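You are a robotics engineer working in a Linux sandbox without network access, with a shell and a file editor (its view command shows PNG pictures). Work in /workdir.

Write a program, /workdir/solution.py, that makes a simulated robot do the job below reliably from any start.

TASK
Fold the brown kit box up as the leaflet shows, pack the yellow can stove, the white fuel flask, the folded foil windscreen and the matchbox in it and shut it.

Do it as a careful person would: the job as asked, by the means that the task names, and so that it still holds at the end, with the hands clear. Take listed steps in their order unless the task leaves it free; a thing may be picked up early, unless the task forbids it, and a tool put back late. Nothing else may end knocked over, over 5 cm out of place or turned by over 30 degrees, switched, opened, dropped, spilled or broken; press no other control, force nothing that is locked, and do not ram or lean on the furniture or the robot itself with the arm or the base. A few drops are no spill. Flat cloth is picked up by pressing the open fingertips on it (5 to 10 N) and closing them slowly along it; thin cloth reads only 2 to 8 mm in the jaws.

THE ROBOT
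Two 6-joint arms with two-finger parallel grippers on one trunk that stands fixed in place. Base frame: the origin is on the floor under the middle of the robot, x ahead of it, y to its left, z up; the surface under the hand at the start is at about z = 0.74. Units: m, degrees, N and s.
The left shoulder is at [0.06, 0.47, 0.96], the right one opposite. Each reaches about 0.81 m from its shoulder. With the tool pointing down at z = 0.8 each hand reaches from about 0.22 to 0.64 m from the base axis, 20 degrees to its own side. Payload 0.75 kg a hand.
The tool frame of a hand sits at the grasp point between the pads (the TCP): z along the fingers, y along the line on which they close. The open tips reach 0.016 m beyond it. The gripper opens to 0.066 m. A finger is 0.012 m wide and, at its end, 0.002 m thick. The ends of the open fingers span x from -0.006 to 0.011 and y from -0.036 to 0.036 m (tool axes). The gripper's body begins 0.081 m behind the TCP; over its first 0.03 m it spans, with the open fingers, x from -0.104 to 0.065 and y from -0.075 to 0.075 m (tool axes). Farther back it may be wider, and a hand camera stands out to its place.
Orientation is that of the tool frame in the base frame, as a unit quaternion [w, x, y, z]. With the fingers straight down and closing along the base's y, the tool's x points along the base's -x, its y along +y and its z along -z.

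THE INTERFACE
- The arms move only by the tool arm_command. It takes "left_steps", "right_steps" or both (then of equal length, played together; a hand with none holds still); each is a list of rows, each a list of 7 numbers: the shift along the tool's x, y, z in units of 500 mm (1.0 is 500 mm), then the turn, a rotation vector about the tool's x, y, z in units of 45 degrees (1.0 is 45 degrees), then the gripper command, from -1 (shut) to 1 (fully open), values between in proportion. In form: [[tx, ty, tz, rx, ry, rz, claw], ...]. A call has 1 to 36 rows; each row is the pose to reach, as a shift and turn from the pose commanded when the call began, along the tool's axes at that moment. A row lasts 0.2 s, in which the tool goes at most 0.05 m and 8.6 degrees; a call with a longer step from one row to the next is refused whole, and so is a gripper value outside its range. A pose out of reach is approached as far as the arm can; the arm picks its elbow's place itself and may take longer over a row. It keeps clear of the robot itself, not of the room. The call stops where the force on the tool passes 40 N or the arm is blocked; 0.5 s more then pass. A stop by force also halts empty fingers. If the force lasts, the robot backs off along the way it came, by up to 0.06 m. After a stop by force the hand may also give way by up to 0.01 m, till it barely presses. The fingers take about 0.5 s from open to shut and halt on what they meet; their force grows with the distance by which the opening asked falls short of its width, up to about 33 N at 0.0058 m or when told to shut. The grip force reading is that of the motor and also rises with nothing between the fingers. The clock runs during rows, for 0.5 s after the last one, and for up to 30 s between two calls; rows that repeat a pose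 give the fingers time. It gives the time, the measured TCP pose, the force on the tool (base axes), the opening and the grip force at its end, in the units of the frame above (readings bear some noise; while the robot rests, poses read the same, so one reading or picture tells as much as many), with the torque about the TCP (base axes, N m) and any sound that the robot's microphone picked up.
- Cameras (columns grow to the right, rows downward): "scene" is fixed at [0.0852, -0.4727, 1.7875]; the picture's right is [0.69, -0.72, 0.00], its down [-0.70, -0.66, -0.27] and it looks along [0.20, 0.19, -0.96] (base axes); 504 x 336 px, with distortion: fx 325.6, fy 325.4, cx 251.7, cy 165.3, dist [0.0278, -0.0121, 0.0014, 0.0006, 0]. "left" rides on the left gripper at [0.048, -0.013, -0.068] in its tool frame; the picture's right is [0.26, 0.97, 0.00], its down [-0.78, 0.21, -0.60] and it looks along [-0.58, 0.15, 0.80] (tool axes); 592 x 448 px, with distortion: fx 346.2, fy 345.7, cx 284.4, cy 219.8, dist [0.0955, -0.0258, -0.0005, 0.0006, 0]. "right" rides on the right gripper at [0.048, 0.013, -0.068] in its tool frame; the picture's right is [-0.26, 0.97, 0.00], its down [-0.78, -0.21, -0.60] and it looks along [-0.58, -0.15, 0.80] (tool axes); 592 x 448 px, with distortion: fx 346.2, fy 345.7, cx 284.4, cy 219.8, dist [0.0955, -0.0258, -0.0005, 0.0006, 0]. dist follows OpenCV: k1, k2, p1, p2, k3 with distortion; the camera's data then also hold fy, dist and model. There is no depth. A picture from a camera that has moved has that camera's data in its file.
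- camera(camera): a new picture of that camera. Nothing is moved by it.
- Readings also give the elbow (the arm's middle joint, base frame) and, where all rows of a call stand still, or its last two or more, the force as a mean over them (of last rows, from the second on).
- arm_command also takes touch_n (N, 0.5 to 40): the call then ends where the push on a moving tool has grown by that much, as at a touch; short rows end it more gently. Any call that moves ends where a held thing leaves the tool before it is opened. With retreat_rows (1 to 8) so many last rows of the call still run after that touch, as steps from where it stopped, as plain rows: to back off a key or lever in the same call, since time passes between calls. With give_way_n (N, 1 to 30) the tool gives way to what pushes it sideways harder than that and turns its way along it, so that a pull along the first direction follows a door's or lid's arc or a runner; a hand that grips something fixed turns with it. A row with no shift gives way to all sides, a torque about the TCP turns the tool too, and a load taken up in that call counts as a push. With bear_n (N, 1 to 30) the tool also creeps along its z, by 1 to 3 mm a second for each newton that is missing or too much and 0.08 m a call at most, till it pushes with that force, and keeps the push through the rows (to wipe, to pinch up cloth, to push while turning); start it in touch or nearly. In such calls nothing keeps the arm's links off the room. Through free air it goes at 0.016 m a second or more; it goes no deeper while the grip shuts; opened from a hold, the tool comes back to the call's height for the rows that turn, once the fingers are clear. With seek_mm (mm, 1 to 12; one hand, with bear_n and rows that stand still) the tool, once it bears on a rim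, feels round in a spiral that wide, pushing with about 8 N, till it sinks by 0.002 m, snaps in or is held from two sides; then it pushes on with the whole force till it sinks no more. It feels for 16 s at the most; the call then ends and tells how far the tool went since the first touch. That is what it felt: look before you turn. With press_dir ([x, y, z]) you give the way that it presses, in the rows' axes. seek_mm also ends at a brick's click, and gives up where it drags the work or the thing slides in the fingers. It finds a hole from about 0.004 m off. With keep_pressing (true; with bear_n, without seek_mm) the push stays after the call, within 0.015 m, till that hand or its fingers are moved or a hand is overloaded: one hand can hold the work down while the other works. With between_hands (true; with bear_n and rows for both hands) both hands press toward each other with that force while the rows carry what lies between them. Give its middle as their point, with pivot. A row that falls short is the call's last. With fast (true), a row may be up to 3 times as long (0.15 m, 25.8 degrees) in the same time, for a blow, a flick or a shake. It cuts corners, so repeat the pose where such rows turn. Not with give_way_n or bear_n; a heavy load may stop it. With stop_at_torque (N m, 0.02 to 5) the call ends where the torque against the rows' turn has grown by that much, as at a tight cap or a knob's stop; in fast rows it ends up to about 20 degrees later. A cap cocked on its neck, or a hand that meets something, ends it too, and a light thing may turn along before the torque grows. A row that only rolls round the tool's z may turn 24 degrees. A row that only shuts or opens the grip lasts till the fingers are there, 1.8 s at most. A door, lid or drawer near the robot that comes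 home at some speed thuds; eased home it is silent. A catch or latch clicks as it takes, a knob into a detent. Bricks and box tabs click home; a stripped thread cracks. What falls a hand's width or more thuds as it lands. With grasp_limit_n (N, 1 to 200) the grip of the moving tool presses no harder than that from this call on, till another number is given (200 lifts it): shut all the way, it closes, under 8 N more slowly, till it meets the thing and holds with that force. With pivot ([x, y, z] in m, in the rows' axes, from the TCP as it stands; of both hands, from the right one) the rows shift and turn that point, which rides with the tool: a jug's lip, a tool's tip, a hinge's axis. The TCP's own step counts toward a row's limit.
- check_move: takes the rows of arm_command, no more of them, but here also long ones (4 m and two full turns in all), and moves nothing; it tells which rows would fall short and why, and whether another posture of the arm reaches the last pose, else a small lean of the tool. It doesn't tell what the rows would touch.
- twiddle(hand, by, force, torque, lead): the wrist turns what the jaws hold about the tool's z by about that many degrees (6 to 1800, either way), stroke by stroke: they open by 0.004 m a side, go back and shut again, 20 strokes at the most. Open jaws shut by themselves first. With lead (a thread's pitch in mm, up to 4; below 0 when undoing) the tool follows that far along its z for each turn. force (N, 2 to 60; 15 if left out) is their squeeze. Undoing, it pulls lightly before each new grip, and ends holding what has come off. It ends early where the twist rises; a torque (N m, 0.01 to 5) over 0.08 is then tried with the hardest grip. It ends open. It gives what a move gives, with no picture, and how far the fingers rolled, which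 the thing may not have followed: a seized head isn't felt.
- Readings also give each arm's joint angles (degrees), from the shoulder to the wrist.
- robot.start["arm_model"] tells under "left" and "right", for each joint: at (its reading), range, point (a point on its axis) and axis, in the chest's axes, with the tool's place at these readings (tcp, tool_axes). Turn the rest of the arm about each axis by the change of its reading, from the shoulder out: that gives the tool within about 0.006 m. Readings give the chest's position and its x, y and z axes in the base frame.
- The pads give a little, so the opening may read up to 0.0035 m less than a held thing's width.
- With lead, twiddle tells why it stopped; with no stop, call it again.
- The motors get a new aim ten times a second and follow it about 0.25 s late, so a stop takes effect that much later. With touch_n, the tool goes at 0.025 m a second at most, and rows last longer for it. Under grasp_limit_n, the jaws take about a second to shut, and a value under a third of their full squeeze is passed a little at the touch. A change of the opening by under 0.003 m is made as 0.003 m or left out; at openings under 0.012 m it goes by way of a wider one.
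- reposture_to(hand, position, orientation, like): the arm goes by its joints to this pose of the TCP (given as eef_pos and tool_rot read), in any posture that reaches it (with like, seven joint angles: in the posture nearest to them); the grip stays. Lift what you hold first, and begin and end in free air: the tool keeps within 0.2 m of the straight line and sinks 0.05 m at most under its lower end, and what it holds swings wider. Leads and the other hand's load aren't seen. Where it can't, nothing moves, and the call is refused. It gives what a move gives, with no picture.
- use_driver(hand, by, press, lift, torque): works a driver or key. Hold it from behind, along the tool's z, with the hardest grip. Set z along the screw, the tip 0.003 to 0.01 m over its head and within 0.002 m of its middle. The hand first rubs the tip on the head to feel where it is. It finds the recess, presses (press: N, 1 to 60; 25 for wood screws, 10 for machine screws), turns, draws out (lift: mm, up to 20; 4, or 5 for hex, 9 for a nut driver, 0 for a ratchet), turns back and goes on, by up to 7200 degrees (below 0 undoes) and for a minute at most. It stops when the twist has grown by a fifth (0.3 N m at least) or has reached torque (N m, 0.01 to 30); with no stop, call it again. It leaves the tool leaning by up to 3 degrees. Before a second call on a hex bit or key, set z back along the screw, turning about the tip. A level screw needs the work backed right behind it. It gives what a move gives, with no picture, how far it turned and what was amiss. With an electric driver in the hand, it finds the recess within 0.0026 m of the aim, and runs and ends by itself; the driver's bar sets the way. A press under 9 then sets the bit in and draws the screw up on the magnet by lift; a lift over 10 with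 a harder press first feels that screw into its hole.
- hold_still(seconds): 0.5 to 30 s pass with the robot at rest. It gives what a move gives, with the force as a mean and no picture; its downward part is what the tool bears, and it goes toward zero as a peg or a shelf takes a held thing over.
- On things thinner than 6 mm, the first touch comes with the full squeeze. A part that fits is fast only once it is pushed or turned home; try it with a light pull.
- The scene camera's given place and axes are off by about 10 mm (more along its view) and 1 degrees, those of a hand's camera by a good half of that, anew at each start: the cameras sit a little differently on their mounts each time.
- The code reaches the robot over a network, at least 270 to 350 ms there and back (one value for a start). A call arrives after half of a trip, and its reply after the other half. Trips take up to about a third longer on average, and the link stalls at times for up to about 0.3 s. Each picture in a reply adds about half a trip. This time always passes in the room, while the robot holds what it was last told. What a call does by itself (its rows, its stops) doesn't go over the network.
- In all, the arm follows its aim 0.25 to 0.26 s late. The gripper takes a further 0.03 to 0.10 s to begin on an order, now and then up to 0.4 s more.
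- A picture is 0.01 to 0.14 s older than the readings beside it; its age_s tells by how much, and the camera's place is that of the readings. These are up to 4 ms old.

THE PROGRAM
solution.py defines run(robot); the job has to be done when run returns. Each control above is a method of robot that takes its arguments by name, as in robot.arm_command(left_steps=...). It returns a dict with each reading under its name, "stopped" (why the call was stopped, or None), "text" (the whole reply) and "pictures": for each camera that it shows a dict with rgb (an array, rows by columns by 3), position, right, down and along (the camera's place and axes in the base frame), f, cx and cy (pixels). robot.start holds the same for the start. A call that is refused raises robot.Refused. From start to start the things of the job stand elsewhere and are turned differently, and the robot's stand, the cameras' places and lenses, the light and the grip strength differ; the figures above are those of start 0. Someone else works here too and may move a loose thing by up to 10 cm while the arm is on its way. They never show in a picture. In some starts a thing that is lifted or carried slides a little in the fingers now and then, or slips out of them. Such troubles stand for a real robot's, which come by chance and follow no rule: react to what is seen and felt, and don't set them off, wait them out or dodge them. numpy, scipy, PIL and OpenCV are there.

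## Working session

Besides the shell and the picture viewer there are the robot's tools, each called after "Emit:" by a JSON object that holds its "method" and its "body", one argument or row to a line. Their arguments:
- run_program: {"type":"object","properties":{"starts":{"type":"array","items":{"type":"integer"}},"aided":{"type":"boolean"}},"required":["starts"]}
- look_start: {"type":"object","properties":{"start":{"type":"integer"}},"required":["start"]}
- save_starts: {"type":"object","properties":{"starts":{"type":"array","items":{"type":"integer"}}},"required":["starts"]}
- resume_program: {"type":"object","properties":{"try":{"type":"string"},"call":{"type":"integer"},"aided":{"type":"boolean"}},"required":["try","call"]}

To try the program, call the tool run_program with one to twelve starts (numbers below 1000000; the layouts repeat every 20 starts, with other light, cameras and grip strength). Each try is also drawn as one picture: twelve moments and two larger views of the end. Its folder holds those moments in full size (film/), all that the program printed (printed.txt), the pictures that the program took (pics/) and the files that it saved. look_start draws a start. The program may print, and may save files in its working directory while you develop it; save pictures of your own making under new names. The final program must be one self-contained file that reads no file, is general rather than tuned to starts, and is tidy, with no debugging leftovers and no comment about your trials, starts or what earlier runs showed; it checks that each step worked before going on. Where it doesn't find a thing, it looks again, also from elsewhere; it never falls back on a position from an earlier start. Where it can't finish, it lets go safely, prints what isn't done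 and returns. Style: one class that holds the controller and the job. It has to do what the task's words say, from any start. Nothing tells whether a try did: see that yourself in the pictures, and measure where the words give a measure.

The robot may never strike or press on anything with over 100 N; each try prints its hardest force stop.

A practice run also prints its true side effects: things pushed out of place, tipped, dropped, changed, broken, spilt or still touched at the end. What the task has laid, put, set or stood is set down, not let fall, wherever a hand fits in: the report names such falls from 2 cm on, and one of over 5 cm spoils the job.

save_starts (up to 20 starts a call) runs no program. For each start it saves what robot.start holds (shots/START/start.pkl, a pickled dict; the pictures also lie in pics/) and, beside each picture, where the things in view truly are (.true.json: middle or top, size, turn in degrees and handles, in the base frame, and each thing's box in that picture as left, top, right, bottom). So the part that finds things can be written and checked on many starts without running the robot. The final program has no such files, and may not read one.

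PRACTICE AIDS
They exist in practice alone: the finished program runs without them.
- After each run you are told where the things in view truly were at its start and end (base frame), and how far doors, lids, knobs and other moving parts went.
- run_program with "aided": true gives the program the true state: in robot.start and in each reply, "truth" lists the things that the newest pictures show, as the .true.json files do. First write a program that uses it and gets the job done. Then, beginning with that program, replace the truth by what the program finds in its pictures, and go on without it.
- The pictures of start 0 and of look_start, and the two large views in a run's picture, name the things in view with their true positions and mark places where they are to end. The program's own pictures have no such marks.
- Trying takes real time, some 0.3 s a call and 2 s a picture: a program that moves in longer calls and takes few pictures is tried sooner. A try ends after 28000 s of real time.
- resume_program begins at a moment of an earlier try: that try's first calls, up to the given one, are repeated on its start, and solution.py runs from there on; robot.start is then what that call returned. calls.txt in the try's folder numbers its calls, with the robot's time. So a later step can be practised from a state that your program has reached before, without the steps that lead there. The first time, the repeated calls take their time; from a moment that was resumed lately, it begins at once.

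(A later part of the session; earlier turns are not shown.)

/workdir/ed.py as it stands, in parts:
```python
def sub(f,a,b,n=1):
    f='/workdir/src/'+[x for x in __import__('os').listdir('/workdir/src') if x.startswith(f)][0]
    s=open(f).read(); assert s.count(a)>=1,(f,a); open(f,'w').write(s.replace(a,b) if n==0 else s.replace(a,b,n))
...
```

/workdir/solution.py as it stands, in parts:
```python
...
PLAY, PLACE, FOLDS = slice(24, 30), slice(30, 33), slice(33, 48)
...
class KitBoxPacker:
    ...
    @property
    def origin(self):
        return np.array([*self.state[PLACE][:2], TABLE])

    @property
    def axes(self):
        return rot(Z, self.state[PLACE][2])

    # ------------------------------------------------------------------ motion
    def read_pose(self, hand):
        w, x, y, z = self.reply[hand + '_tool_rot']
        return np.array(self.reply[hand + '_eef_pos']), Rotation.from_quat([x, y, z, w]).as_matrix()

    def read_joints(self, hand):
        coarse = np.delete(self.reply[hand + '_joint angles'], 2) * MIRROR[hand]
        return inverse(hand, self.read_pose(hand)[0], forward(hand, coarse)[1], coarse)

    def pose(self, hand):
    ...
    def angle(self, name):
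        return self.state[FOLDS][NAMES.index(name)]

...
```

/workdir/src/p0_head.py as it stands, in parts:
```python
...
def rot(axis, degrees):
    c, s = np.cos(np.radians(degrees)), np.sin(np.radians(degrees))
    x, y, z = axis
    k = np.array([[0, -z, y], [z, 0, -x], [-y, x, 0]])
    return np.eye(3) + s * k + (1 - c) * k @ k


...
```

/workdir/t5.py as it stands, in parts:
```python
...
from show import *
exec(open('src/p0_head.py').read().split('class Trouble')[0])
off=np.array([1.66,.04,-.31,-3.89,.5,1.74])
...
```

```bash
cd /workdir; ls runs/111_start200 | head; sed -n 1105,1150p runs/111_start200/calls.txt | cut -c1-260; cat mk40.py e41.py e40b.py mk.sh
```

```text
calls.txt
film
film.png
pics
printed.txt
solution.py
1105 2439.1 s arm_command
1106 2440.8 s arm_command
1107 2442.4 s arm_command
1108 2442.8 s camera
1109 2445.6 s arm_command
1110 2447.4 s arm_command
1111 2450.6 s arm_command
1112 2455.7 s arm_command
1113 2460.3 s arm_command
1114 2465.0 s arm_command
1115 2475.8 s hold_still
1116 2482.5 s arm_command
1117 2484.2 s arm_command
1118 2486.1 s arm_command
1119 2488.2 s arm_command
1120 2488.5 s camera
1121 2492.0 s arm_command
1122 2495.3 s arm_command
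1123 2502.4 s arm_command
1124 2507.2 s arm_command
1125 2510.5 s arm_command
1126 2514.1 s arm_command
1127 2517.0 s arm_command
1128 2519.0 s arm_command
1129 2523.2 s arm_command
1130 2524.3 s reposture_to
1131 2532.5 s arm_command
1132 2540.5 s arm_command
1133 2543.0 s arm_command
1134 2546.4 s arm_command
1135 2547.5 s reposture_to
1136 2547.8 s camera
1137 2554.8 s arm_command
1138 2556.5 s arm_command
1139 2558.7 s arm_command
1140 2560.3 s arm_command
1141 2562.7 s arm_command
1142 2567.6 s arm_command
1143 2567.9 s camera
1144 2571.2 s arm_command
1145 2571.6 s camera
1146 2576.1 s arm_command
1147 2577.7 s arm_command
1148 2579.8 s arm_command
1149 2581.4 s arm_command
1150 2583.6 s arm_command
import pickle,base64,sys
L=pickle.load(open('runs/106_start195/log.pkl','rb')); s=dict(L[114]['snap']); s.pop('spread')
def plain(v):
    if isinstance(v,dict): return '{'+','.join(f'{k!r}:{plain(x)}' for k,x in v.items())+'}'
    if isinstance(v,(tuple,list)): return '['+','.join(map(plain,v))+']'
    if hasattr(v,'shape'): return f'np.array({v.tolist()!r})' if v.shape else repr(float(v))
    return repr(v)
open('e40.py','w').write('SNAP='+plain(s)+'\n'+open(sys.argv[1]).read())
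def job(c):
    c.tips=lambda t:None
    c.calibrate(); c.started=True
    d=c.drag_box
    def drag(*a): d(*a); c.park('right'); c.robot.camera(camera='scene'); print([t['centre'] for n,t in c.robot.th.items() if 'shirt' in n])
    c.drag_box=drag
    c.place_box(WALL_PLACE,(.03,.045),(.0965,.05),.3,-90); c.park('right'); c.robot.camera(camera='scene')
_run=run
def run(robot):
    robot.start.update(robot.hold_still(seconds=.5))
    robot.start['pictures']={h:robot.camera(camera=h)['pictures'][h] for h in HANDS}
    _run(robot)
def job(c):
    for k,v in SNAP.items(): setattr(c,k,v)
    c.outward=c.axes@X; c.turn=np.eye(3)
    if c.tip_pose(c.origin,40,0)[1][:,1]@c.aim('right')[1][:,1]<0: c.turn=rot(Z,180)
    c.pin=c.tip_now(-c.reply['right_width']/2); c.release(40,4)
    b=c.robot.th['brown kit box']; print(b['centre'],b['yaw'],c.true_angles().get('far side'))
_run=run
def run(robot):
    robot.start['pictures']={h:dict(right=X,down=Y,along=Z,position=np.zeros(3),rgb=0) for h in HANDS}
    _run(robot)
#!/bin/bash
cd /workdir; cat src/p[0-8]*.py src/d_log.py x_hg.py $1 > solution.py; python3 -c "import ast;ast.parse(open('solution.py').read())"
```

```bash
cd /workdir; sed -n 185,215p src/p1_motion.py; cat src/d_log.py; cat runs/111_start200/printed.txt; ls runs/111_start200/pics | tail -60 | tr '\n' ' '; cat fake.py
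```

```text
    def park(self, hand):
        if np.linalg.norm(self.aim(hand)[0] - PARK[hand]) > .02:
            self.rise(hand)
            self.swing(hand, PARK[hand], DOWN, OPEN)

    def settle(self, hand, tolerance=.001, tries=3):
        """In free air, work off what the tool is left off its aim by the joints' friction."""
        for _ in range(tries):
            miss = self.target[hand] - self.read_joints(hand)
            if np.linalg.norm(self.aim(hand)[0] - self.pose(hand)[0]) < tolerance:
                break
            off = np.abs(miss) > .04
            turned = off & (miss * self.lag[hand] < 0)
            self.trim[hand] += np.where(off & ~turned, miss, 0)
            self.lag[hand] = np.where(off, np.sign(miss) * FRICTION, self.lag[hand])
            self.move(hand, (None,), rest=1)

    def wait(self, seconds):
        self.note(self.robot.hold_still(seconds=seconds))
        if self.reply['stopped']:
            self.recover(HANDS)
        return self.reply['stopped']

    def note(self, reply):
        self.reply = reply
        self.clicks += str(reply.get('heard')).count('click')
import pickle
SHORT={'front wall':'F','wall top':'T','inner wall':'I','right side':'SR','left side':'SL','right front ear':'eRF','left front ear':'eLF','right back ear':'eRB','left back ear':'eLB','back wall':'B','lid':'L','left lid wing':'wL','right lid wing':'wR','lid flap':'fl'}
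SH='floor SL SR eLF eLB eRF eRB F T I B L wL wR fl'.split()
class Spy:
    def __init__(s,robot):
        s.r=robot; s.start=robot.start; s.Refused=robot.Refused; s.log=[dict(robot.start,call='start',n=0)]; s.th={}; s.shown={}; s.out=open('out.txt','w'); s.note(robot.start); s.owner=None
    def note(s,o):
        s.last=o
        for t in o.get('truth') or []: s.th[t['name']]=t
    def __getattr__(s,name):
        f=getattr(s.r,name)
        def g(**k):
            o=f(**k); s.note(o); s.log.append(dict({a:b for a,b in o.items() if a!='text'},call=name,n=len(s.log),args={a:b for a,b in k.items() if not a.endswith('steps')},snap=s.owner.dump() if s.owner else None)); return o
        return g
    def angles(s):
        return ' '.join(f"{SHORT[t['name'][14:]]}={t['now']:.0f}" for t in sorted(s.last.get('truth') or [],key=lambda t:list(SHORT).index(t['name'][14:]) if t['name'][14:] in SHORT else 0) if 'now' in t and t['name'][14:] in SHORT and abs(t['now'])>1.4 and (abs(t['now']-s.shown.get(t['name'],0))>1.2 and not s.shown.update({t['name']:t['now']})))
    def wall(s):
        T={t['name'][14:]:t for t in s.last.get('truth') or [] if t['name'].startswith('brown')}
        if 'front wall' in T or 'wall top' not in T or '' not in T: return ''
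        b=T['']; t=T['wall top']; d=rot(Z,180-b['yaw'])@(np.array(t['centre'])-b['centre'])
        return 'F~%.0f z%.0f'%(np.degrees(np.arctan2(d[2]-(b['centre'][2]-.7415),d[1]-.0965)),(b['centre'][2]-.7415)*2e3)
class Dev(KitBoxPacker):
    def dump(s): return dict(state=s.state.copy(),spread=s.spread.astype(np.float32),lag=dict(s.lag),target=dict(s.target),command=dict(s.command),goods=dict(s.goods),board=s.board,card_tone=dict(s.card_tone),trim=dict(s.trim),push=dict(s.push),opening=dict(s.opening),mount=s.mount,adrift=set(s.adrift),gauge=s.gauge,folded=set(s.folded))
    def tbox(s):
        t=s.robot.th['brown kit box']; return np.array([*t['centre'][:2],.74]),rot(Z,t['yaw']-180)
    def say(s,tag='',h='right'):
        o=s.reply; t=s.robot.th.get('brown kit box',dict(centre=[0]*3,yaw=0,tilt=0)); e=(s.pose(h)[0]-s.aim(h)[0])*1e3
        ex=[f'{k}:{v}' for k,v in o.items() if k not in s.robot.start and 'allow a turn' not in k and 'mean' not in k and 'so far' not in k]
        f=lambda v,n=0:'['+' '.join(f'{a:.{n}f}' for a in v)+']'
        print(f"#{len(s.robot.log)-1} {tag} e{f(e)} F{f(o[h+'_contact_force'])} w{o[h+'_width']*1e3:.1f}/{o[h+'_finger_force']:.0f} b{f(np.array(t['centre'][:2])*1e3)}{(t['yaw'])%360-180:.0f}"+(f" TILT{t['tilt']:.0f}" if t.get('tilt',0)>1.5 else ''),s.robot.angles(),s.robot.wall(),s.depth(),*[x[-110:][:75] for x in ex],file=s.robot.out,flush=True)
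    def depth(s):
        T={t['name'][14:]:t for t in s.robot.last.get('truth') or [] if t['name'].startswith('brown')}
        if not getattr(s,'rolling',0) or 'inner wall' not in T: return ''
        t=T['inner wall']; a=np.array(t['pivot']); e=a+.05*unit(np.array(t['centre'])-a); p,r=s.pose('right'); n=np.sign(r[:,1]@s.outward)
        f=lambda x:'%.0f,%.0f'%((x-p)@r[:,1]*n*1e3,(TIP-(x-p)@r[:,2])*1e3)
        return f'E{f(e)} A{f(a)} t{np.degrees(np.arcsin(r[:,2]@s.outward)):.0f}'
    def tips(s,tag):
        p,r=s.pose('right'); w=s.reply['right_width']; n=s.outward; o,B=s.tbox(); i,u=s.tip_now(-w/2)-o,s.tip_now(w/2)-o
        print(f"  {tag} t{np.degrees(np.arcsin(r[:,2]@n)):.1f} q{s.reply['right_wrist_torque']@np.cross(n,Z):.1f} F{s.reply['right_contact_force'][2]:.0f} i{i@n*1e3:.1f},{i[2]*1e3:.1f} o{u@n*1e3:.1f},{u[2]*1e3:.1f} g{s.reply['right_finger_force']:.0f}",'STOP' if s.reply['stopped'] else '',end=';',file=s.robot.out)
    oracle=False; gauge=np.zeros(3)
    def true_angles(s):
        T={t['name'][14:]:t for t in s.robot.last.get('truth') or [] if t['name'].startswith('brown')}
        return {n:T[k]['now'] for n in NAMES for k in [n.replace('far ','left ').replace('near ','right ').replace('wing','lid wing').replace('flap','lid flap')] if k in T and 'now' in T[k]}
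    def track(s,*a):
        r=KitBoxPacker.track(s,*a); s.sc.append(f'{r:.2f}'[1:]); return r
    def follow(s,pic,*a):
        v=s.vague(); s.robot.log[-1].setdefault('prior',(s.state.copy(),s.spread.copy())); t=s.robot.th.get('brown kit box'); A=s.true_angles(); s.lastpic=pic; p0=s.state.copy(); s.sc=[]
        ok=KitBoxPacker.follow(s,pic,*a); s.robot.log[-1]['post']=s.state.copy()
        tp=np.r_[t['centre'][:2],t['yaw']%360-180]+s.gauge if t else p0[PLACE]; pe=(p0[PLACE]-tp)*[1e3,1e3,1]; e=(s.state[PLACE]-tp)*[1e3,1e3,1]
        if t and ok and not s.started: s.gauge=s.gauge+s.state[PLACE]-tp
        d=' '.join(f"{SH[i]}:{x:.0f}/{A.get(n,np.nan):.0f}" for i,(n,x) in enumerate(zip(NAMES,s.state[FOLDS])) if n in v or abs(x-A.get(n,p0[FOLDS][i]))>9.5).replace('/nan','')
        print(f"V#{len(s.robot.log)-1} {pic['hand'][0]} {' '.join(s.sc)}{'' if ok else '!'} p{pe[0]:.0f},{pe[1]:.0f},{pe[2]:.0f} e{e[0]:.1f},{e[1]:.1f},{e[2]:.1f} {d}",*(['VAGUE']+s.vague() if s.vague() else []),file=s.robot.out,flush=True)
        return ok
    started=False
    def locate(s,*a,**k):
        try: KitBoxPacker.locate(s,*a,**k)
        except Trouble:
            if not (s.oracle and s.robot.th): raise
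            print('WRONG lost',file=s.robot.out)
        t=s.robot.th.get('brown kit box')
        if s.oracle and t and any(x['name']=='brown kit box' for x in s.robot.last['truth']):
            tp=np.r_[t['centre'][:2],t['yaw']%360-180]+s.gauge
            if np.abs((s.state[PLACE]-tp)/[.006,.006,2]).max()>1: print('WRONG place',file=s.robot.out); s.forget(PLACE,tp,[.004,.004,1.5]); s.follow(s.lastpic)
        bad={n:x for n,x in s.true_angles().items() if abs(x-s.angle(n))>12 and n not in('wall top','inner wall') and 'front ear' not in n or abs(x-s.angle(n))>25}
        if s.oracle and bad: print('WRONG',*bad,file=s.robot.out); s.expect(bad,2); s.follow(s.lastpic)
    NAMES={'stove':'yellow can stove','flask':'white fuel flask','windscreen':'folded foil windscreen','matchbox':'matchbox'}
    def sayg(s,name,score,foot,yaw):
        t=s.robot.th.get(s.NAMES[name],dict(centre=np.zeros(3),yaw=0)); e=(foot-t['centre'])*1e3
        print(f"G#{len(s.robot.log)-1} {name} {score:.2f} at {foot[0]:.3f},{foot[1]:.3f} e{e[0]:.0f},{e[1]:.0f},{(yaw-t['yaw']+90)%180-90:.0f}",file=s.robot.out,flush=True)
    quiet=True
    def pic(s,*cams):
        for c in () if s.quiet else cams: s.robot.camera(camera=c)
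def run(robot):
    spy=Spy(robot); c=Dev(spy); spy.owner=c
    try: job(c)
    except Trouble as e: print('TROUBLE',e); print('TROUBLE',e,file=spy.out,flush=True)
    except Exception:
        import traceback; traceback.print_exc(file=spy.out); print(traceback.format_exc()[-400:]); spy.out.flush()
    finally:
        P=[(o['n'],k,p.pop('rgb')) for o in spy.log for k,p in (o.get('pictures') or {}).items()]
        for i in range(0,len(P),40): pickle.dump(P[i:i+40],open(f'rgb{i//40}.pkl','wb'))
        pickle.dump(spy.log,open('log.pkl','wb'))
Could not shut the lid: the lid is not shut
Could not shut the lid: the lid is not shut
Could not shut the lid: the lid is not shut
Not done: shut the lid
572_right.json 572_right.png 587_right.json 587_right.png 595_right.json 595_right.png 610_right.json 610_right.png 612_right.json 612_right.png 623_right.json 623_right.png 633_right.json 633_right.png 637_left.json 637_left.png 639_left.json 639_left.png 668_right.json 668_right.png 708_right.json 708_right.png 717_right.json 717_right.png 725_right.json 725_right.png 749_right.json 749_right.png 775_right.json 775_right.png 791_right.json 791_right.png 810_right.json 810_right.png 817_right.json 817_right.png 833_right.json 833_right.png 835_right.json 835_right.png 859_right.json 859_right.png 883_right.json 883_right.png 900_right.json 900_right.png 907_right.json 907_right.png 926_right.json 926_right.png 943_right.json 943_right.png 950_right.json 950_right.png 953_right.json 953_right.png 960_right.json 960_right.png 985_right.json 985_right.png """dry run on a kinematic dummy: catches exceptions and over-long rows"""
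import sys,glob,pickle
src=sys.argv[1] if len(sys.argv)>1 else None
exec(open(src).read() if src else ''.join(open(f).read() for f in sorted(glob.glob('/workdir/src/p[0-8]*.py'))))
class Fake:
    class Refused(Exception): pass
    def __init__(s,n):
        s.start=pickle.load(open(f'/workdir/shots/{n}/start.pkl','rb')); s.n=0; s.rows=0; s.rng=np.random.default_rng(1); s.floor={h:0 for h in HANDS}; s.heard=None
        s.q={h:np.delete(s.start[h+'_joint angles'],2)*MIRROR[h] for h in HANDS}; s.w={h:OPEN for h in HANDS}
        s.c={h:(np.array(s.start[h+'_eef_pos']),Rotation.from_quat(np.roll(s.start[h+'_tool_rot'],-1)).as_matrix()) for h in HANDS}
    def out(s,stopped=None):
        s.n+=1; o=dict(stopped=stopped,heard=s.heard); s.heard=None
        for h in HANDS:
            p,r=s.c[h]; o.update({h+'_eef_pos':list(p),h+'_tool_rot':list(np.roll(Rotation.from_matrix(r).as_quat(),1)),h+'_joint angles':list(np.insert(s.q[h]*MIRROR[h],2,0)),h+'_width':max(s.w[h],s.floor[h]),h+'_finger_force':8.,h+'_contact_force':[0,0,20.],h+'_wrist_torque':[0,0,0.]})
        return o
    def arm_command(s,grasp_limit_n=None,**k):
        assert len({len(v) for v in k.values()})==1; n=len(next(iter(k.values()))); assert 1<=n<=36
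        stop=s.rng.integers(1,n+1) if s.rng.random()<.02 else None; s.rows+=n
        for key,rows in k.items():
            h=key[:-6]; p0,r0=s.c[h]
            for row in rows[:stop]:
                p,r=p0+r0@row[:3]*.5,r0@from_rotvec(np.radians(row[3:6])*45)
                assert np.linalg.norm(p-s.c[h][0])<.05 and np.degrees(np.linalg.norm(to_rotvec(r.T@s.c[h][1])))<8.6 and abs(row[6])<=1
                s.c[h]=p,r; s.w[h]=(row[6]+1)*OPEN/2; s.q[h]=inverse(h,p,r,s.q[h])
        return s.out(stop and f'stopped in row {stop} (right hand): the held thing left the tool')
    def reposture_to(s,hand,position,orientation,like):
        s.c[hand]=np.array(position),Rotation.from_quat(np.roll(orientation,-1)).as_matrix(); s.q[hand]=inverse(hand,*s.c[hand]); return s.out()
    def hold_still(s,seconds): return s.out()
class T(KitBoxPacker):
    def say(s,t='',*a):
        if t[:4] in('STEP','TROU'): print(t,s.robot.n,s.robot.rows)
    sayg=tips=pic=hover=lambda *a:None
    def snap(s,name):
        if name in HANDS and s.reply[name+'_width']<OPEN-.002: s.move(name,(None,None,OPEN))
        return dict(hand=name)
    def see_fingers(s,p): s.fingers_seen.add(p['hand'])
    def find_box(s,p): st=s.state.copy(); st[PLACE]=.322,-.282,-21; return st
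    def follow(s,p,*a):
        s.card_tone[p['hand']]=0; s.spread*=0
        return True
    def drag_box(s,*a): KitBoxPacker.drag_box(s,*a); s.state[PLACE]=s.want
    def place_box(s,place,*a,**k): s.want=place; KitBoxPacker.place_box(s,place,*a,**k)
    TRUE={'stove':(np.array([.458,.049,.749]),0),'flask':(np.array([.51,.134,.749]),130),'matchbox':(np.array([.407,.122,.749]),130),'windscreen':(np.array([.575,.182,.749]),130)}
    def match(s,*a): return .9,np.array([.5,.12,.74]),-50
    def find_good(s,pics,name,point,radius,taken=()):
        f,y=s.TRUE[name]; return (.8 if np.abs(f-point)[:2].max()<radius and s.angle('lid')<80 else .1),f,y
    def take(s,hand,name,turn,*a): s.robot.floor[hand]=s.width(name,turn); return KitBoxPacker.take(s,hand,name,turn,*a)
    def put(s,hand,name,*a):
        if not hasattr(s,'once'): s.once=1; raise Trouble('test')
        KitBoxPacker.put(s,hand,name,*a); s.TRUE[name]=s.goods[name]; s.robot.floor[hand]=.002
    def roll_front(s): s.robot.floor['right']=.01; r=KitBoxPacker.roll_front(s); s.robot.floor['right']=0; s.robot.heard='click, click'; return r
c=T(Fake(11)); c.work(); print(c.robot.n,c.robot.rows)
```

```bash
cd /workdir; for r in runs/10[1-6]_*; do if [ -f $r/out.txt ]; then echo $r; grep -nE "^ *[0-9. ]*s? *(behind|54|forked|tucked|left off|in|level|down|off)\b" $r/out.txt | cut -c1-260 | head -20; fi; done; tail -15 runs/106_start194/out.txt | cut -c1-260
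```

```text
runs/101_start23
runs/101_start44
runs/101_start67
runs/101_start88
runs/102_start29
runs/102_start32
runs/102_start67
runs/103_start122
runs/103_start136
runs/103_start149
runs/104_start131
runs/104_start138
runs/104_start145
runs/105_start169
runs/105_start171
runs/105_start179
runs/106_start193
runs/106_start194
runs/106_start195
#1057 raised 76 e[-0 -2 -1] F[-8 -5 -0] w2.2/11 b[369 -286]0 T=82 I=97 eRB=87 L=19 fl=65  
#1058 raised 112 e[-2 1 2] F[-8 -7 2] w2.9/13 b[369 -286]0 eRB=89 L=22 fl=34  
#1062 released e[-1 0 0] F[-0 -1 -5] w30.2/0 b[369 -286]0 eRB=84 L=8 fl=76  
V#1064 r .90 p0,-2,-1 e3.5,-0.4,-0.8 
#1066 behind e[-1 -1 -1] F[0 -2 3] w0.0/14 b[369 -286]0 B=37  
#1067 54 e[0 -2 -1] F[-7 -4 2] w0.0/13 b[369 -286]0 eRB=90 L=52  
#1068 forked e[-0 -1 -1] F[-8 -6 0] w63.7/0 b[369 -286]0   
#1069 tucked e[-1 1 -0] F[-7 -5 1] w32.8/0 b[369 -286]0 L=60 fl=110  
#1070 left off e[-1 1 -0] F[-5 -5 2] w32.8/1 b[369 -286]0   
#1072 in e[0 0 -1] F[-8 -10 3] w20.5/4 b[369 -286]-1 L=80 fl=136  
#1075 level e[-1 2 -3] F[7 7 -3] w40.3/1 b[368 -288]0 L=85 fl=92  
#1077 down e[-1 0 -2] F[-1 -0 -4] w15.8/0 b[369 -297]0 L=93 fl=87  
#1079 off e[-0 1 -4] F[-1 -0 -6] w15.8/0 b[369 -297]0   
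V#1082 r .83 .83 .83 p4,11,-1 e2.3,-0.4,-0.8 L:96/93
#1085 DONE e[-1 -1 -2] F[-0 2 1] w65.5/0 b[369 -297]0 F=90 T=82 I=97 SR=89 SL=89 eRF=90 eRB=90 B=88 L=93 wL=94 wR=94 fl=87  
```

```bash
cd /workdir; for r in runs/10[1-6]_*; do if [ -f $r/out.txt ]; then echo $r; grep -E "^#[0-9]+ (released|tucked|left off|in|level|down|off) " $r/out.txt | cut -c1-200 | head -20; fi; done; tail -12 runs/103_start136/out.txt | cut -c1-200
```

```text
runs/101_start23
#739 off e[-0 0 -4] F[-1 -1 -6] w0.0/4 b[376 -274]0 T=80  
runs/101_start44
#868 off e[0 -0 -4] F[0 0 -6] w0.6/0 b[363 -280]-5   
#1248 down e[0 0 0] F[3 3 3] w53.6/0 b[416 -388]-1   
#1266 down e[-2 -0 -1] F[-8 -8 3] w65.8/0 b[416 -388]-1   
#1283 down e[2 -1 5] F[-3 3 3] w65.8/0 b[416 -388]-1  F~94 z-1 
#1303 down e[-1 -3 -1] F[-2 -4 4] w66.0/0 b[416 -388]-1   
#1321 down e[-0 1 -1] F[-1 2 3] w58.0/0 b[416 -388]-1  F~94 z-1 
#1344 down e[-0 2 2] F[1 1 3] w57.3/0 b[416 -388]-1   
#1390 released e[-1 0 -0] F[0 -1 -6] w30.3/0 b[363 -281]0 eRB=84 L=6 fl=76  
#1398 tucked e[0 -0 1] F[-6 -7 -0] w33.3/0 b[362 -282]-1 L=60 fl=105  
#1399 left off e[0 -0 1] F[-5 -5 2] w33.4/1 b[363 -282]-1   
#1400 in e[0 0 0] F[-6 -10 3] w21.5/3 b[363 -282]-1 L=77 fl=130   oached as far as the arm can:row 9 (row 9: the arm would meet the other arm
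#1402 level e[2 2 1] F[7 7 -2] w40.8/0 b[362 -283]-1 L=81 fl=94  
#1403 down e[2 4 5] F[1 1 4] w17.2/0 b[362 -288]-1 L=90 fl=89  
#1405 off e[1 3 2] F[-1 0 -5] w17.3/0 b[362 -288]-1   
runs/101_start67
#832 off e[-1 -2 -2] F[1 1 -4] w0.0/10 b[371 -268]0 T=82  
runs/101_start88
#607 off e[-0 1 -4] F[-1 0 -4] w0.0/0 b[374 -272]-2   
#1004 down e[-1 1 -0] F[0 -1 3] w59.8/0 b[425 -389]-2   
#1024 down e[1 1 4] F[1 2 2] w61.9/0 b[425 -389]-2   
runs/102_start29
#66 down e[0 1 6] F[3 1 2] w66.0/0 b[412 -356]3   
#88 down e[1 3 8] F[2 1 4] w66.0/0 b[412 -356]3   
#117 down e[-1 1 -2] F[-0 -0 3] w66.0/0 b[412 -356]3   
#135 down e[1 -2 7] F[-0 0 3] w57.1/0 b[412 -356]3  F~2 z-1 
#163 down e[-1 2 -0] F[-1 -1 2] w57.1/0 b[412 -356]3  F~2 z-1 
#180 down e[1 0 1] F[2 1 4] w58.0/0 b[412 -356]3   
#196 down e[-1 -0 -0] F[2 -1 3] w63.1/0 b[412 -356]3   
#217 down e[-1 -2 -2] F[1 -0 3] w65.6/0 b[412 -356]3   
#235 down e[1 1 6] F[-9 4 6] w65.6/0 b[412 -356]3   
#255 down e[0 3 1] F[1 1 4] w54.6/0 b[412 -356]3   
runs/102_start32
#89 down e[1 -1 3] F[1 -1 4] w58.1/0 b[422 -385]-9   
#109 down e[-1 -0 0] F[0 1 3] w58.1/0 b[422 -385]-9   
#125 down e[-0 -0 4] F[-0 -0 3] w65.6/0 b[422 -385]-9   
#144 down e[0 -0 0] F[-0 2 4] w65.6/0 b[422 -385]-9   
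#156 down e[-2 0 -3] F[0 -0 2] w65.6/0 b[422 -385]-9   
#178 down e[-2 1 -1] F[0 2 4] w65.6/0 b[422 -385]-9   
#194 down e[1 -0 2] F[-12 -9 5] w66.0/0 b[422 -385]-9   
#214 down e[-2 -1 1] F[-1 -2 2] w55.1/0 b[422 -385]-9   
runs/102_start67
#76 down e[-1 1 1] F[-3 4 3] w53.9/0 b[376 -374]10   
#98 down e[3 1 3] F[0 1 3] w53.9/0 b[376 -374]10   
#116 down e[-1 -1 -1] F[-4 3 4] w62.9/0 b[376 -374]10   
#136 down e[1 0 4] F[0 2 3] w61.8/0 b[376 -374]10   
#151 down e[-1 -1 -1] F[0 1 4] w57.1/0 b[376 -374]10   
#180 down e[-0 -1 6] F[2 1 4] w56.8/0 b[376 -374]10   
#200 down e[2 -0 3] F[-3 -6 4] w59.4/0 b[376 -374]10   
runs/103_start122
#531 off e[1 -0 -4] F[-0 0 -5] w0.1/0 b[366 -274]-3 T=85  
#872 down e[-4 -2 -7] F[-1 -1 -5] w65.8/0 b[408 -373]5   
#889 down e[-0 1 -3] F[-1 2 -4] w65.5/0 b[408 -373]5  F~93 z1 
#905 down e[-1 -0 -0] F[1 2 3] w54.0/0 b[408 -373]5   
#920 down e[0 -1 -2] F[1 -2 4] w64.6/0 b[408 -373]5  F~93 z-1 
#941 down e[-0 1 -1] F[-2 -3 -2] w65.8/0 b[408 -373]5   
#954 down e[-1 -1 -0] F[2 -0 3] w65.7/0 b[408 -373]5  F~93 z-1 
#976 down e[1 -1 -1] F[-6 -10 3] w65.7/0 b[408 -373]5   
#992 down e[-2 -1 -0] F[0 -1 3] w57.0/0 b[408 -373]5  F~93 z-1 
#1008 down e[1 -1 -2] F[-1 -1 3] w57.1/0 b[408 -373]5   
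#1055 released e[0 -1 -3] F[0 -1 -5] w30.3/0 b[371 -281]0 eRB=84 L=16 fl=71  
#1063 tucked e[-1 2 -0] F[-6 -6 1] w31.9/0 b[371 -281]-1 L=62 fl=107  
#1064 left off e[-0 2 -0] F[-5 -5 2] w32.3/1 b[371 -282]-1   
#1065 in e[-0 0 -2] F[-5 -10 4] w21.7/3 b[372 -286]-1 L=82 fl=126  
#1067 level e[-3 -2 -4] F[7 8 -4] w39.9/0 b[371 -288]-1 L=85 fl=92  
#1068 down e[-2 -1 -2] F[1 1 4] w16.3/0 b[371 -296]-1 L=92 fl=87  
#1070 off e[-1 0 -4] F[0 0 -6] w16.3/0 b[371 -296]-1   
runs/103_start136
#607 off e[-0 -1 -4] F[1 1 -5] w0.0/0 b[365 -276]-2   
#934 down e[-2 0 -0] F[-10 -13 3] w57.0/0 b[392 -377]3 T=81  
#951 down e[-1 1 -1] F[1 -2 4] w65.8/0 b[392 -377]3  F~94 z-1 
#970 down e[-1 0 -0] F[1 1 4] w66.0/0 b[392 -377]3   
#988 down e[-2 -1 -2] F[-4 1 4] w54.2/0 b[392 -377]3  F~94 z-1 
#1007 down e[-2 -2 -1] F[-5 -9 3] w54.0/0 b[392 -377]3   
#1026 down e[2 -0 0] F[-3 6 4] w65.8/0 b[392 -377]3  F~94 z-1 
#1048 down e[-1 1 1] F[0 2 3] w61.7/0 b[392 -377]3   
#1093 released e[1 -3 3] F[1 -1 -5] w30.2/0 b[367 -281]-1 eRB=85 L=8 fl=74  
#1101 tucked e[-0 1 4] F[-5 -6 1] w33.0/0 b[366 -281]-1 L=59 fl=105  
#1102 left off e[-0 1 4] F[-5 -5 1] w33.3/1 b[367 -281]-1   
#1104 in e[4 2 10] F[-7 -9 3] w21.0/3 b[370 -282]-2 L=76 fl=126  
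runs/103_start149
#714 off e[-1 0 -4] F[-1 -0 -5] w0.0/6 b[368 -276]-3   
runs/104_start131
runs/104_start138
#538 off e[0 -1 -6] F[-2 1 -5] w0.0/26 b[365 -281]-3   
#840 down e[-0 0 2] F[0 1 3] w65.9/0 b[435 -379]3   
#858 down e[1 1 3] F[-0 0 3] w55.0/0 b[435 -379]3   
#876 down e[-1 -1 -2] F[-13 -15 2] w65.7/0 b[435 -379]3   
#894 down e[1 -3 1] F[-7 6 4] w59.6/0 b[435 -379]3  F~92 z-1 
#916 down e[-1 -2 -1] F[-7 -11 3] w56.7/0 b[435 -379]3   
#960 released e[1 1 -3] F[-0 -1 -5] w30.2/0 b[382 -318]1 L=24 fl=65  
#967 tucked e[-1 2 -2] F[-7 -4 1] w31.3/2 b[382 -318]1 L=62 fl=107  
#968 left off e[-1 3 -2] F[-4 -2 2] w31.7/1 b[379 -318]0 fl=105  
#970 in e[3 2 7] F[-7 -8 3] w20.8/4 b[381 -323]-1 L=77 fl=119  
#973 level e[2 2 4] F[7 6 -3] w40.9/0 b[381 -326]-1 L=83 fl=92  
#974 down e[2 3 6] F[1 2 4] w17.2/0 b[381 -328]-1 T=84 L=90 fl=90  
#976 off e[1 2 4] F[0 0 -5] w17.4/0 b[381 -328]-1   
runs/104_start145
#588 off e[-1 1 -4] F[1 -1 -5] w0.0/0 b[363 -283]-2   
#907 down e[-0 -1 2] F[0 -1 3] w65.5/0 b[431 -394]4   
#928 down e[-0 -0 -1] F[1 2 3] w54.1/0 b[431 -394]4   
#947 down e[-0 0 -2] F[1 -1 3] w64.8/0 b[431 -394]4   
#967 down e[-0 -1 -3] F[-2 -5 -3] w65.8/0 b[431 -394]4   
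#984 down e[-0 -1 3] F[1 -1 4] w65.8/0 b[431 -394]4   
#1028 down e[0 -1 1] F[2 -2 3] w66.0/0 b[431 -394]4   
#1049 down e[-2 -0 2] F[-1 -1 3] w66.0/0 b[431 -394]4   
#1066 down e[1 1 -1] F[-11 5 3] w57.9/0 b[431 -394]4  F~92 z-1 
#1087 down e[-0 -1 1] F[-2 -3 4] w57.0/0 b[431 -394]4   
#1131 released e[0 1 -1] F[1 -1 -4] w30.1/0 b[373 -285]1 eRB=84 L=9 fl=72  
#1138 tucked e[-1 2 0] F[-6 -5 1] w31.0/2 b[373 -285]1 L=59 fl=108  
#1139 left off e[-0 2 -0] F[-4 -3 1] w31.6/1 b[373 -285]0 SL=89 fl=106  
#1140 in e[-1 -0 -2] F[-7 -10 3] w21.1/3 b[373 -288]0 L=80 fl=128  
#1142 level e[-1 -1 -4] F[8 7 -3] w40.5/0 b[372 -290]1 L=84 fl=92  
#1143 down e[-1 -0 -1] F[1 1 4] w16.9/0 b[373 -297]1 L=92 fl=88  
#1145 off e[-1 1 -3] F[0 -2 -5] w16.9/0 b[372 -297]1   
runs/105_start169
#590 off e[1 0 -5] F[-2 0 -5] w0.0/0 b[372 -272]-1   
#885 down e[1 -1 0] F[-1 1 4] w65.9/0 b[441 -387]4 T=80 F~93 z1 
#907 down e[-2 1 -2] F[-8 -13 2] w65.9/0 b[441 -387]4   
#927 down e[0 1 -2] F[-10 9 2] w57.0/0 b[441 -387]4   
#946 down e[1 0 -2] F[1 2 4] w57.0/0 b[441 -387]4   
#962 down e[0 -1 -2] F[-2 2 3] w62.1/0 b[441 -387]4   
#984 down e[0 -1 -0] F[0 3 3] w62.1/0 b[441 -387]4   
#1004 down e[0 3 -5] F[15 -6 -2] w65.8/0 b[441 -387]4  F~92 z-1 
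#1027 down e[0 2 -1] F[3 2 3] w53.6/0 b[441 -387]4   
#1074 released e[1 0 -1] F[-1 -0 -6] w30.2/0 b[375 -282]0 eRB=85 L=6 fl=73  
#1081 tucked e[0 2 -1] F[-6 -6 0] w33.3/0 b[375 -283]0 L=61 fl=103  
#1082 left off e[0 2 -1] F[-6 -6 0] w33.3/0 b[375 -283]0 SL=89  
#1083 in e[-1 0 -2] F[-7 -10 3] w21.3/4 b[374 -285]0 L=80 fl=126  
#1085 level e[-2 -0 -5] F[7 7 -4] w40.6/0 b[373 -288]0 L=85 fl=92  
#1086 down e[-1 2 -2] F[2 1 5] w17.0/0 b[374 -293]0 L=92 fl=88  
#1088 off e[-1 1 -4] F[0 0 -5] w17.0/0 b[374 -293]0   
runs/105_start171
#661 off e[-0 -1 -4] F[1 1 -5] w0.0/0 b[363 -273]-2 T=84  
#1030 down e[1 -0 2] F[1 -2 3] w65.9/0 b[430 -384]4   
#1051 down e[-0 -2 0] F[0 -1 3] w65.6/0 b[430 -384]4   
#1074 down e[2 -1 4] F[-2 3 19] w53.8/0 b[430 -384]4   
#1087 down e[2 -1 4] F[2 -0 17] w54.4/1 b[430 -384]4   
#1100 down e[-1 -2 4] F[-10 9 26] w53.4/1 b[430 -384]4   
#1113 down e[-0 -1 4] F[-4 5 22] w53.4/2 b[430 -384]4   
#1126 down e[1 -1 4] F[5 -0 17] w54.4/1 b[430 -384]4   
#1139 down e[1 -1 4] F[-10 10 20] w53.4/2 b[430 -384]4   
#1161 down e[-0 1 3] F[-3 -2 4] w53.4/0 b[430 -384]4   
#1180 down e[-1 -0 -1] F[-7 4 2] w62.7/0 b[431 -384]4  F~92 z-1 
#1201 down e[-0 -1 -2] F[-2 -4 2] w61.8/0 b[431 -384]4   
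#1219 down e[1 1 1] F[-2 0 3] w57.0/0 b[431 -384]4  F~92 z-1 
#1238 down e[0 -0 1] F[0 -0 4] w59.8/0 b[431 -384]4   
#1282 released e[1 2 -1] F[1 -1 -5] w30.4/0 b[375 -279]2 eRB=84 L=14 fl=71  
#1289 tucked e[0 4 -1] F[-7 -6 1] w31.4/1 b[375 -279]2 L=60 fl=106  
#1290 left off e[0 4 -1] F[-5 -4 2] w31.4/1 b[375 -279]2 SL=89  
#1292 in e[1 0 -2] F[2 -0 -4] w21.1/3 b[376 -282]2 L=83 fl=123  
#1295 level e[1 2 3] F[8 6 -2] w40.0/0 b[375 -287]3 L=84 fl=92  
#1297 down e[0 3 -0] F[-7 -4 3] w17.3/0 b[375 -289]3 L=91 fl=88  
runs/105_start179
#573 off e[-0 -0 -4] F[-1 -1 -5] w0.0/15 b[365 -270]-2 T=86  
#881 down e[0 2 0] F[3 -1 4] w59.1/0 b[433 -379]3   
#900 down e[0 -2 2] F[-3 -5 3] w57.7/0 b[433 -379]3   
#918 down e[1 0 2] F[2 -0 2] w65.8/0 b[433 -379]3  F~92 z-1 
#940 down e[-1 -1 -0] F[-1 -4 3] w65.8/0 b[433 -379]3   
#958 down e[-0 1 0] F[2 -0 3] w65.5/0 b[433 -379]3  F~92 z-1 
#982 down e[-1 -1 -2] F[-7 -13 3] w65.5/0 b[433 -379]3   
#1003 down e[-1 -0 -4] F[-5 3 -3] w66.0/0 b[433 -379]3  F~92 z-1 
#1027 down e[1 -0 -0] F[-3 -6 -2] w54.1/0 b[433 -379]3   
#1071 released e[1 -0 -2] F[-1 -1 -5] w30.4/0 b[370 -279]0 eRB=85 L=9 fl=75  
#1078 tucked e[-0 2 -0] F[-8 -6 1] w32.9/0 b[370 -279]0 L=62 fl=106  
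#1079 left off e[-0 2 -0] F[-6 -5 1] w32.9/1 b[371 -279]-1   
#1081 in e[-0 1 -2] F[-7 -10 4] w20.7/3 b[371 -280]-1 L=81 fl=132  
#1084 level e[-0 1 -4] F[8 6 -3] w39.8/0 b[370 -281]-1 L=85 fl=92  
#1087 down e[-1 -1 -3] F[7 7 -3] w15.6/0 b[370 -289]-1 L=93 fl=87  
#1089 off e[-2 -3 -3] F[-0 0 -6] w15.6/0 b[370 -289]-1   
runs/106_start193
#623 off e[0 -1 -5] F[-1 0 -5] w0.0/12 b[380 -276]-5   
runs/106_start194
#575 off e[-1 -1 -6] F[0 1 -5] w0.0/15 b[363 -280]-2 T=84  
#873 down e[-1 0 1] F[1 -1 3] w65.9/0 b[428 -386]3   
#897 down e[-1 0 -3] F[-3 -5 -2] w65.9/0 b[428 -386]3   
#918 down e[0 1 -2] F[-1 -0 3] w53.6/0 b[428 -386]3  F~93 z-1 
#940 down e[0 -0 -0] F[0 0 4] w54.0/0 b[428 -386]3   
#957 down e[0 0 1] F[-0 -1 4] w65.9/0 b[428 -386]3  F~93 z-1 
#978 down e[0 -1 2] F[2 1 3] w65.9/0 b[428 -386]3   
#997 down e[-0 0 -1] F[-13 8 3] w59.4/0 b[428 -386]3  F~93 z-1 
#1019 down e[0 -2 -1] F[-0 -1 3] w59.4/0 b[428 -386]3   
#1062 released e[-1 0 0] F[-0 -1 -5] w30.2/0 b[369 -286]0 eRB=84 L=8 fl=76  
#1069 tucked e[-1 1 -0] F[-7 -5 1] w32.8/0 b[369 -286]0 L=60 fl=110  
#1070 left off e[-1 1 -0] F[-5 -5 2] w32.8/1 b[369 -286]0   
#1072 in e[0 0 -1] F[-8 -10 3] w20.5/4 b[369 -286]-1 L=80 fl=136  
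#1075 level e[-1 2 -3] F[7 7 -3] w40.3/1 b[368 -288]0 L=85 fl=92  
#1077 down e[-1 0 -2] F[-1 -0 -4] w15.8/0 b[369 -297]0 L=93 fl=87  
#1079 off e[-0 1 -4] F[-1 -0 -6] w15.8/0 b[369 -297]0   
runs/106_start195
V#1110 r 0.14! p-4,276,-3 e0.1,279.8,-1.6 eLF:82/90 eRF:80/90 F:94/90 B:26 L:23 fl:66 VAGUE back wall lid flap
V#1110 r 0.33! p-4,276,-3 e115.9,222.1,-8.5 SL:85/89 eLF:82/90 eRF:80/90 F:95/90 B:26 L:30 fl:66 VAGUE back wall lid flap
V#1112 r 0.14! p-4,276,-3 e0.5,277.8,-1.5 eLF:82/90 eRF:80/90 F:97/90 B:29 L:32 fl:66/75 VAGUE back wall lid flap
V#1112 r 0.38! p-4,276,-3 e150.6,411.5,-11.1 SL:93/89 eLF:82/90 eRF:80/90 F:95/90 B:38 L:34 fl:64/75 VAGUE back wall lid flap
V#1112 r 0.14! p-4,276,-3 e0.5,277.8,-1.5 eLF:82/90 eRF:80/90 F:97/90 B:29 L:32 fl:66/75 VAGUE back wall lid flap
V#1112 r 0.30! p-4,276,-3 e172.0,392.6,-5.8 SL:84/89 SR:94/89 eLF:82/90 eRF:80/90 F:95/90 B:41 L:36 fl:66/75 VAGUE back wall lid flap
V#1114 r 0.27! p-4,276,-3 e-6.6,276.5,-4.3 eLF:82/90 eRF:80/90 B:24 L:23 fl:57 VAGUE back wall lid flap
V#1114 r 0.85 p-4,276,-3 e4.6,-4.6,-1.0 SR:96 eLF:80/90 eRF:83/90 B:36 L:48 wR:92 fl:66 VAGUE flap
V#1116 r 0.81! p5,-5,-1 e5.3,-2.7,-0.8 SR:96/89 B:36/44 L:48/38 fl:66/75 VAGUE flap
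V#1116 r 0.83 p5,-5,-1 e4.4,-0.9,-0.3 SR:96/89 B:36/44 L:48/38 fl:70/75
V#1118 r 0.89 p4,-1,-0 e5.1,-0.5,-0.2 eRF:82/90 B:40 L:44/38 wL:89/95 fl:68/75
TROUBLE a move is beyond the reach of the left arm
```

```bash
cd /workdir; cp -r src src_111; grep -hE "^#[0-9]+ raised 112" runs/10[1-6]_*/out.txt | cut -c1-90; for s in 200 212 215; do tail -1 runs/111_start$s/calls.txt; ls -l --time-style=full-iso runs/111_start$s/{solution.py,calls.txt,film.png} | awk '{print $7,$9}'; done
cat > ed60.py <<'EOF'
from ed import *
sub('p0','''    # ------------------------------------------------------------------ motion
''','''    # ------------------------------------------------------------------ motion
''') if False else None
sub('p0','''        return rot(Z, self.state[PLACE][2])
''','''        return rot(Z, self.state[PLACE][2])

    @property
    def lid_slope(self):
        """From 0 with the lid flat on the table to 180 with the box shut."""
        return self.angle('back wall') + self.angle('lid')
''') if 'def axes' in open('src/p0_head.py').read() else print('axes elsewhere')
EOF
cat ed.py; grep -n "def axes" src/*
```

```text
#1386 raised 112 e[-2 -1 3] F[-8 -8 2] w2.6/13 b[362 -281]0 eRB=90 fl=34  
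#1051 raised 112 e[-3 0 -2] F[-11 -8 1] w2.4/13 b[372 -281]0 eRB=89 L=35 fl=29  
#1089 raised 112 e[-2 -2 3] F[-7 -7 2] w2.5/14 b[367 -281]-1 eRB=89 L=24 fl=32  
#956 raised 112 e[1 -2 -4] F[-8 -8 -2] w2.3/15 b[382 -319]1 TILT4 fl=24  
#1127 raised 112 e[-1 -0 -1] F[-8 -9 0] w2.2/14 b[373 -285]1 eRB=89 L=23 fl=30  
#1070 raised 112 e[1 -2 -0] F[-7 -10 0] w2.4/14 b[375 -283]0 eRB=90 L=18 fl=32  
#1278 raised 112 e[-2 1 -2] F[-9 -9 -1] w2.2/13 b[376 -279]2 eRB=89 L=31 fl=28  
#1067 raised 112 e[-1 -0 0] F[-9 -8 2] w3.0/14 b[370 -279]0 eRB=89 L=24 fl=34  
#1058 raised 112 e[-2 1 2] F[-8 -7 2] w2.9/13 b[369 -286]0 eRB=89 L=22 fl=34  
1554 3835.1 s arm_command
00:00:00.000000000 runs/111_start200/calls.txt
00:00:00.000000000 runs/111_start200/film.png
20:11:01.592686413 runs/111_start200/solution.py
1135 2623.5 s arm_command
00:00:00.000000000 runs/111_start212/calls.txt
00:00:00.000000000 runs/111_start212/film.png
20:11:01.412366053 runs/111_start212/solution.py
1081 2461.9 s arm_command
00:00:00.000000000 runs/111_start215/calls.txt
00:00:00.000000000 runs/111_start215/film.png
20:11:01.005615578 runs/111_start215/solution.py
def sub(f,a,b,n=1):
    f='/workdir/src/'+[x for x in __import__('os').listdir('/workdir/src') if x.startswith(f)][0]
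    s=open(f).read(); assert s.count(a)>=1,(f,a); open(f,'w').write(s.replace(a,b) if n==0 else s.replace(a,b,n))
def meth(f,name,new):
    """replace a method"""
    import re
    f='/workdir/src/'+[x for x in __import__('os').listdir('/workdir/src') if x.startswith(f)][0]
    s=open(f).read(); a=s.index(f'    def {name}('); m=re.search(r'\n\n    (def |# --|@)',s[a:]); b=a+m.start()+1 if m else len(s)
    new=new.strip('\n')+'\n' if new else ''
    open(f,'w').write(s[:a]+new+(s[b:] if new else s[b+1:]))
src/p1_motion.py:35:    def axes(self):
```

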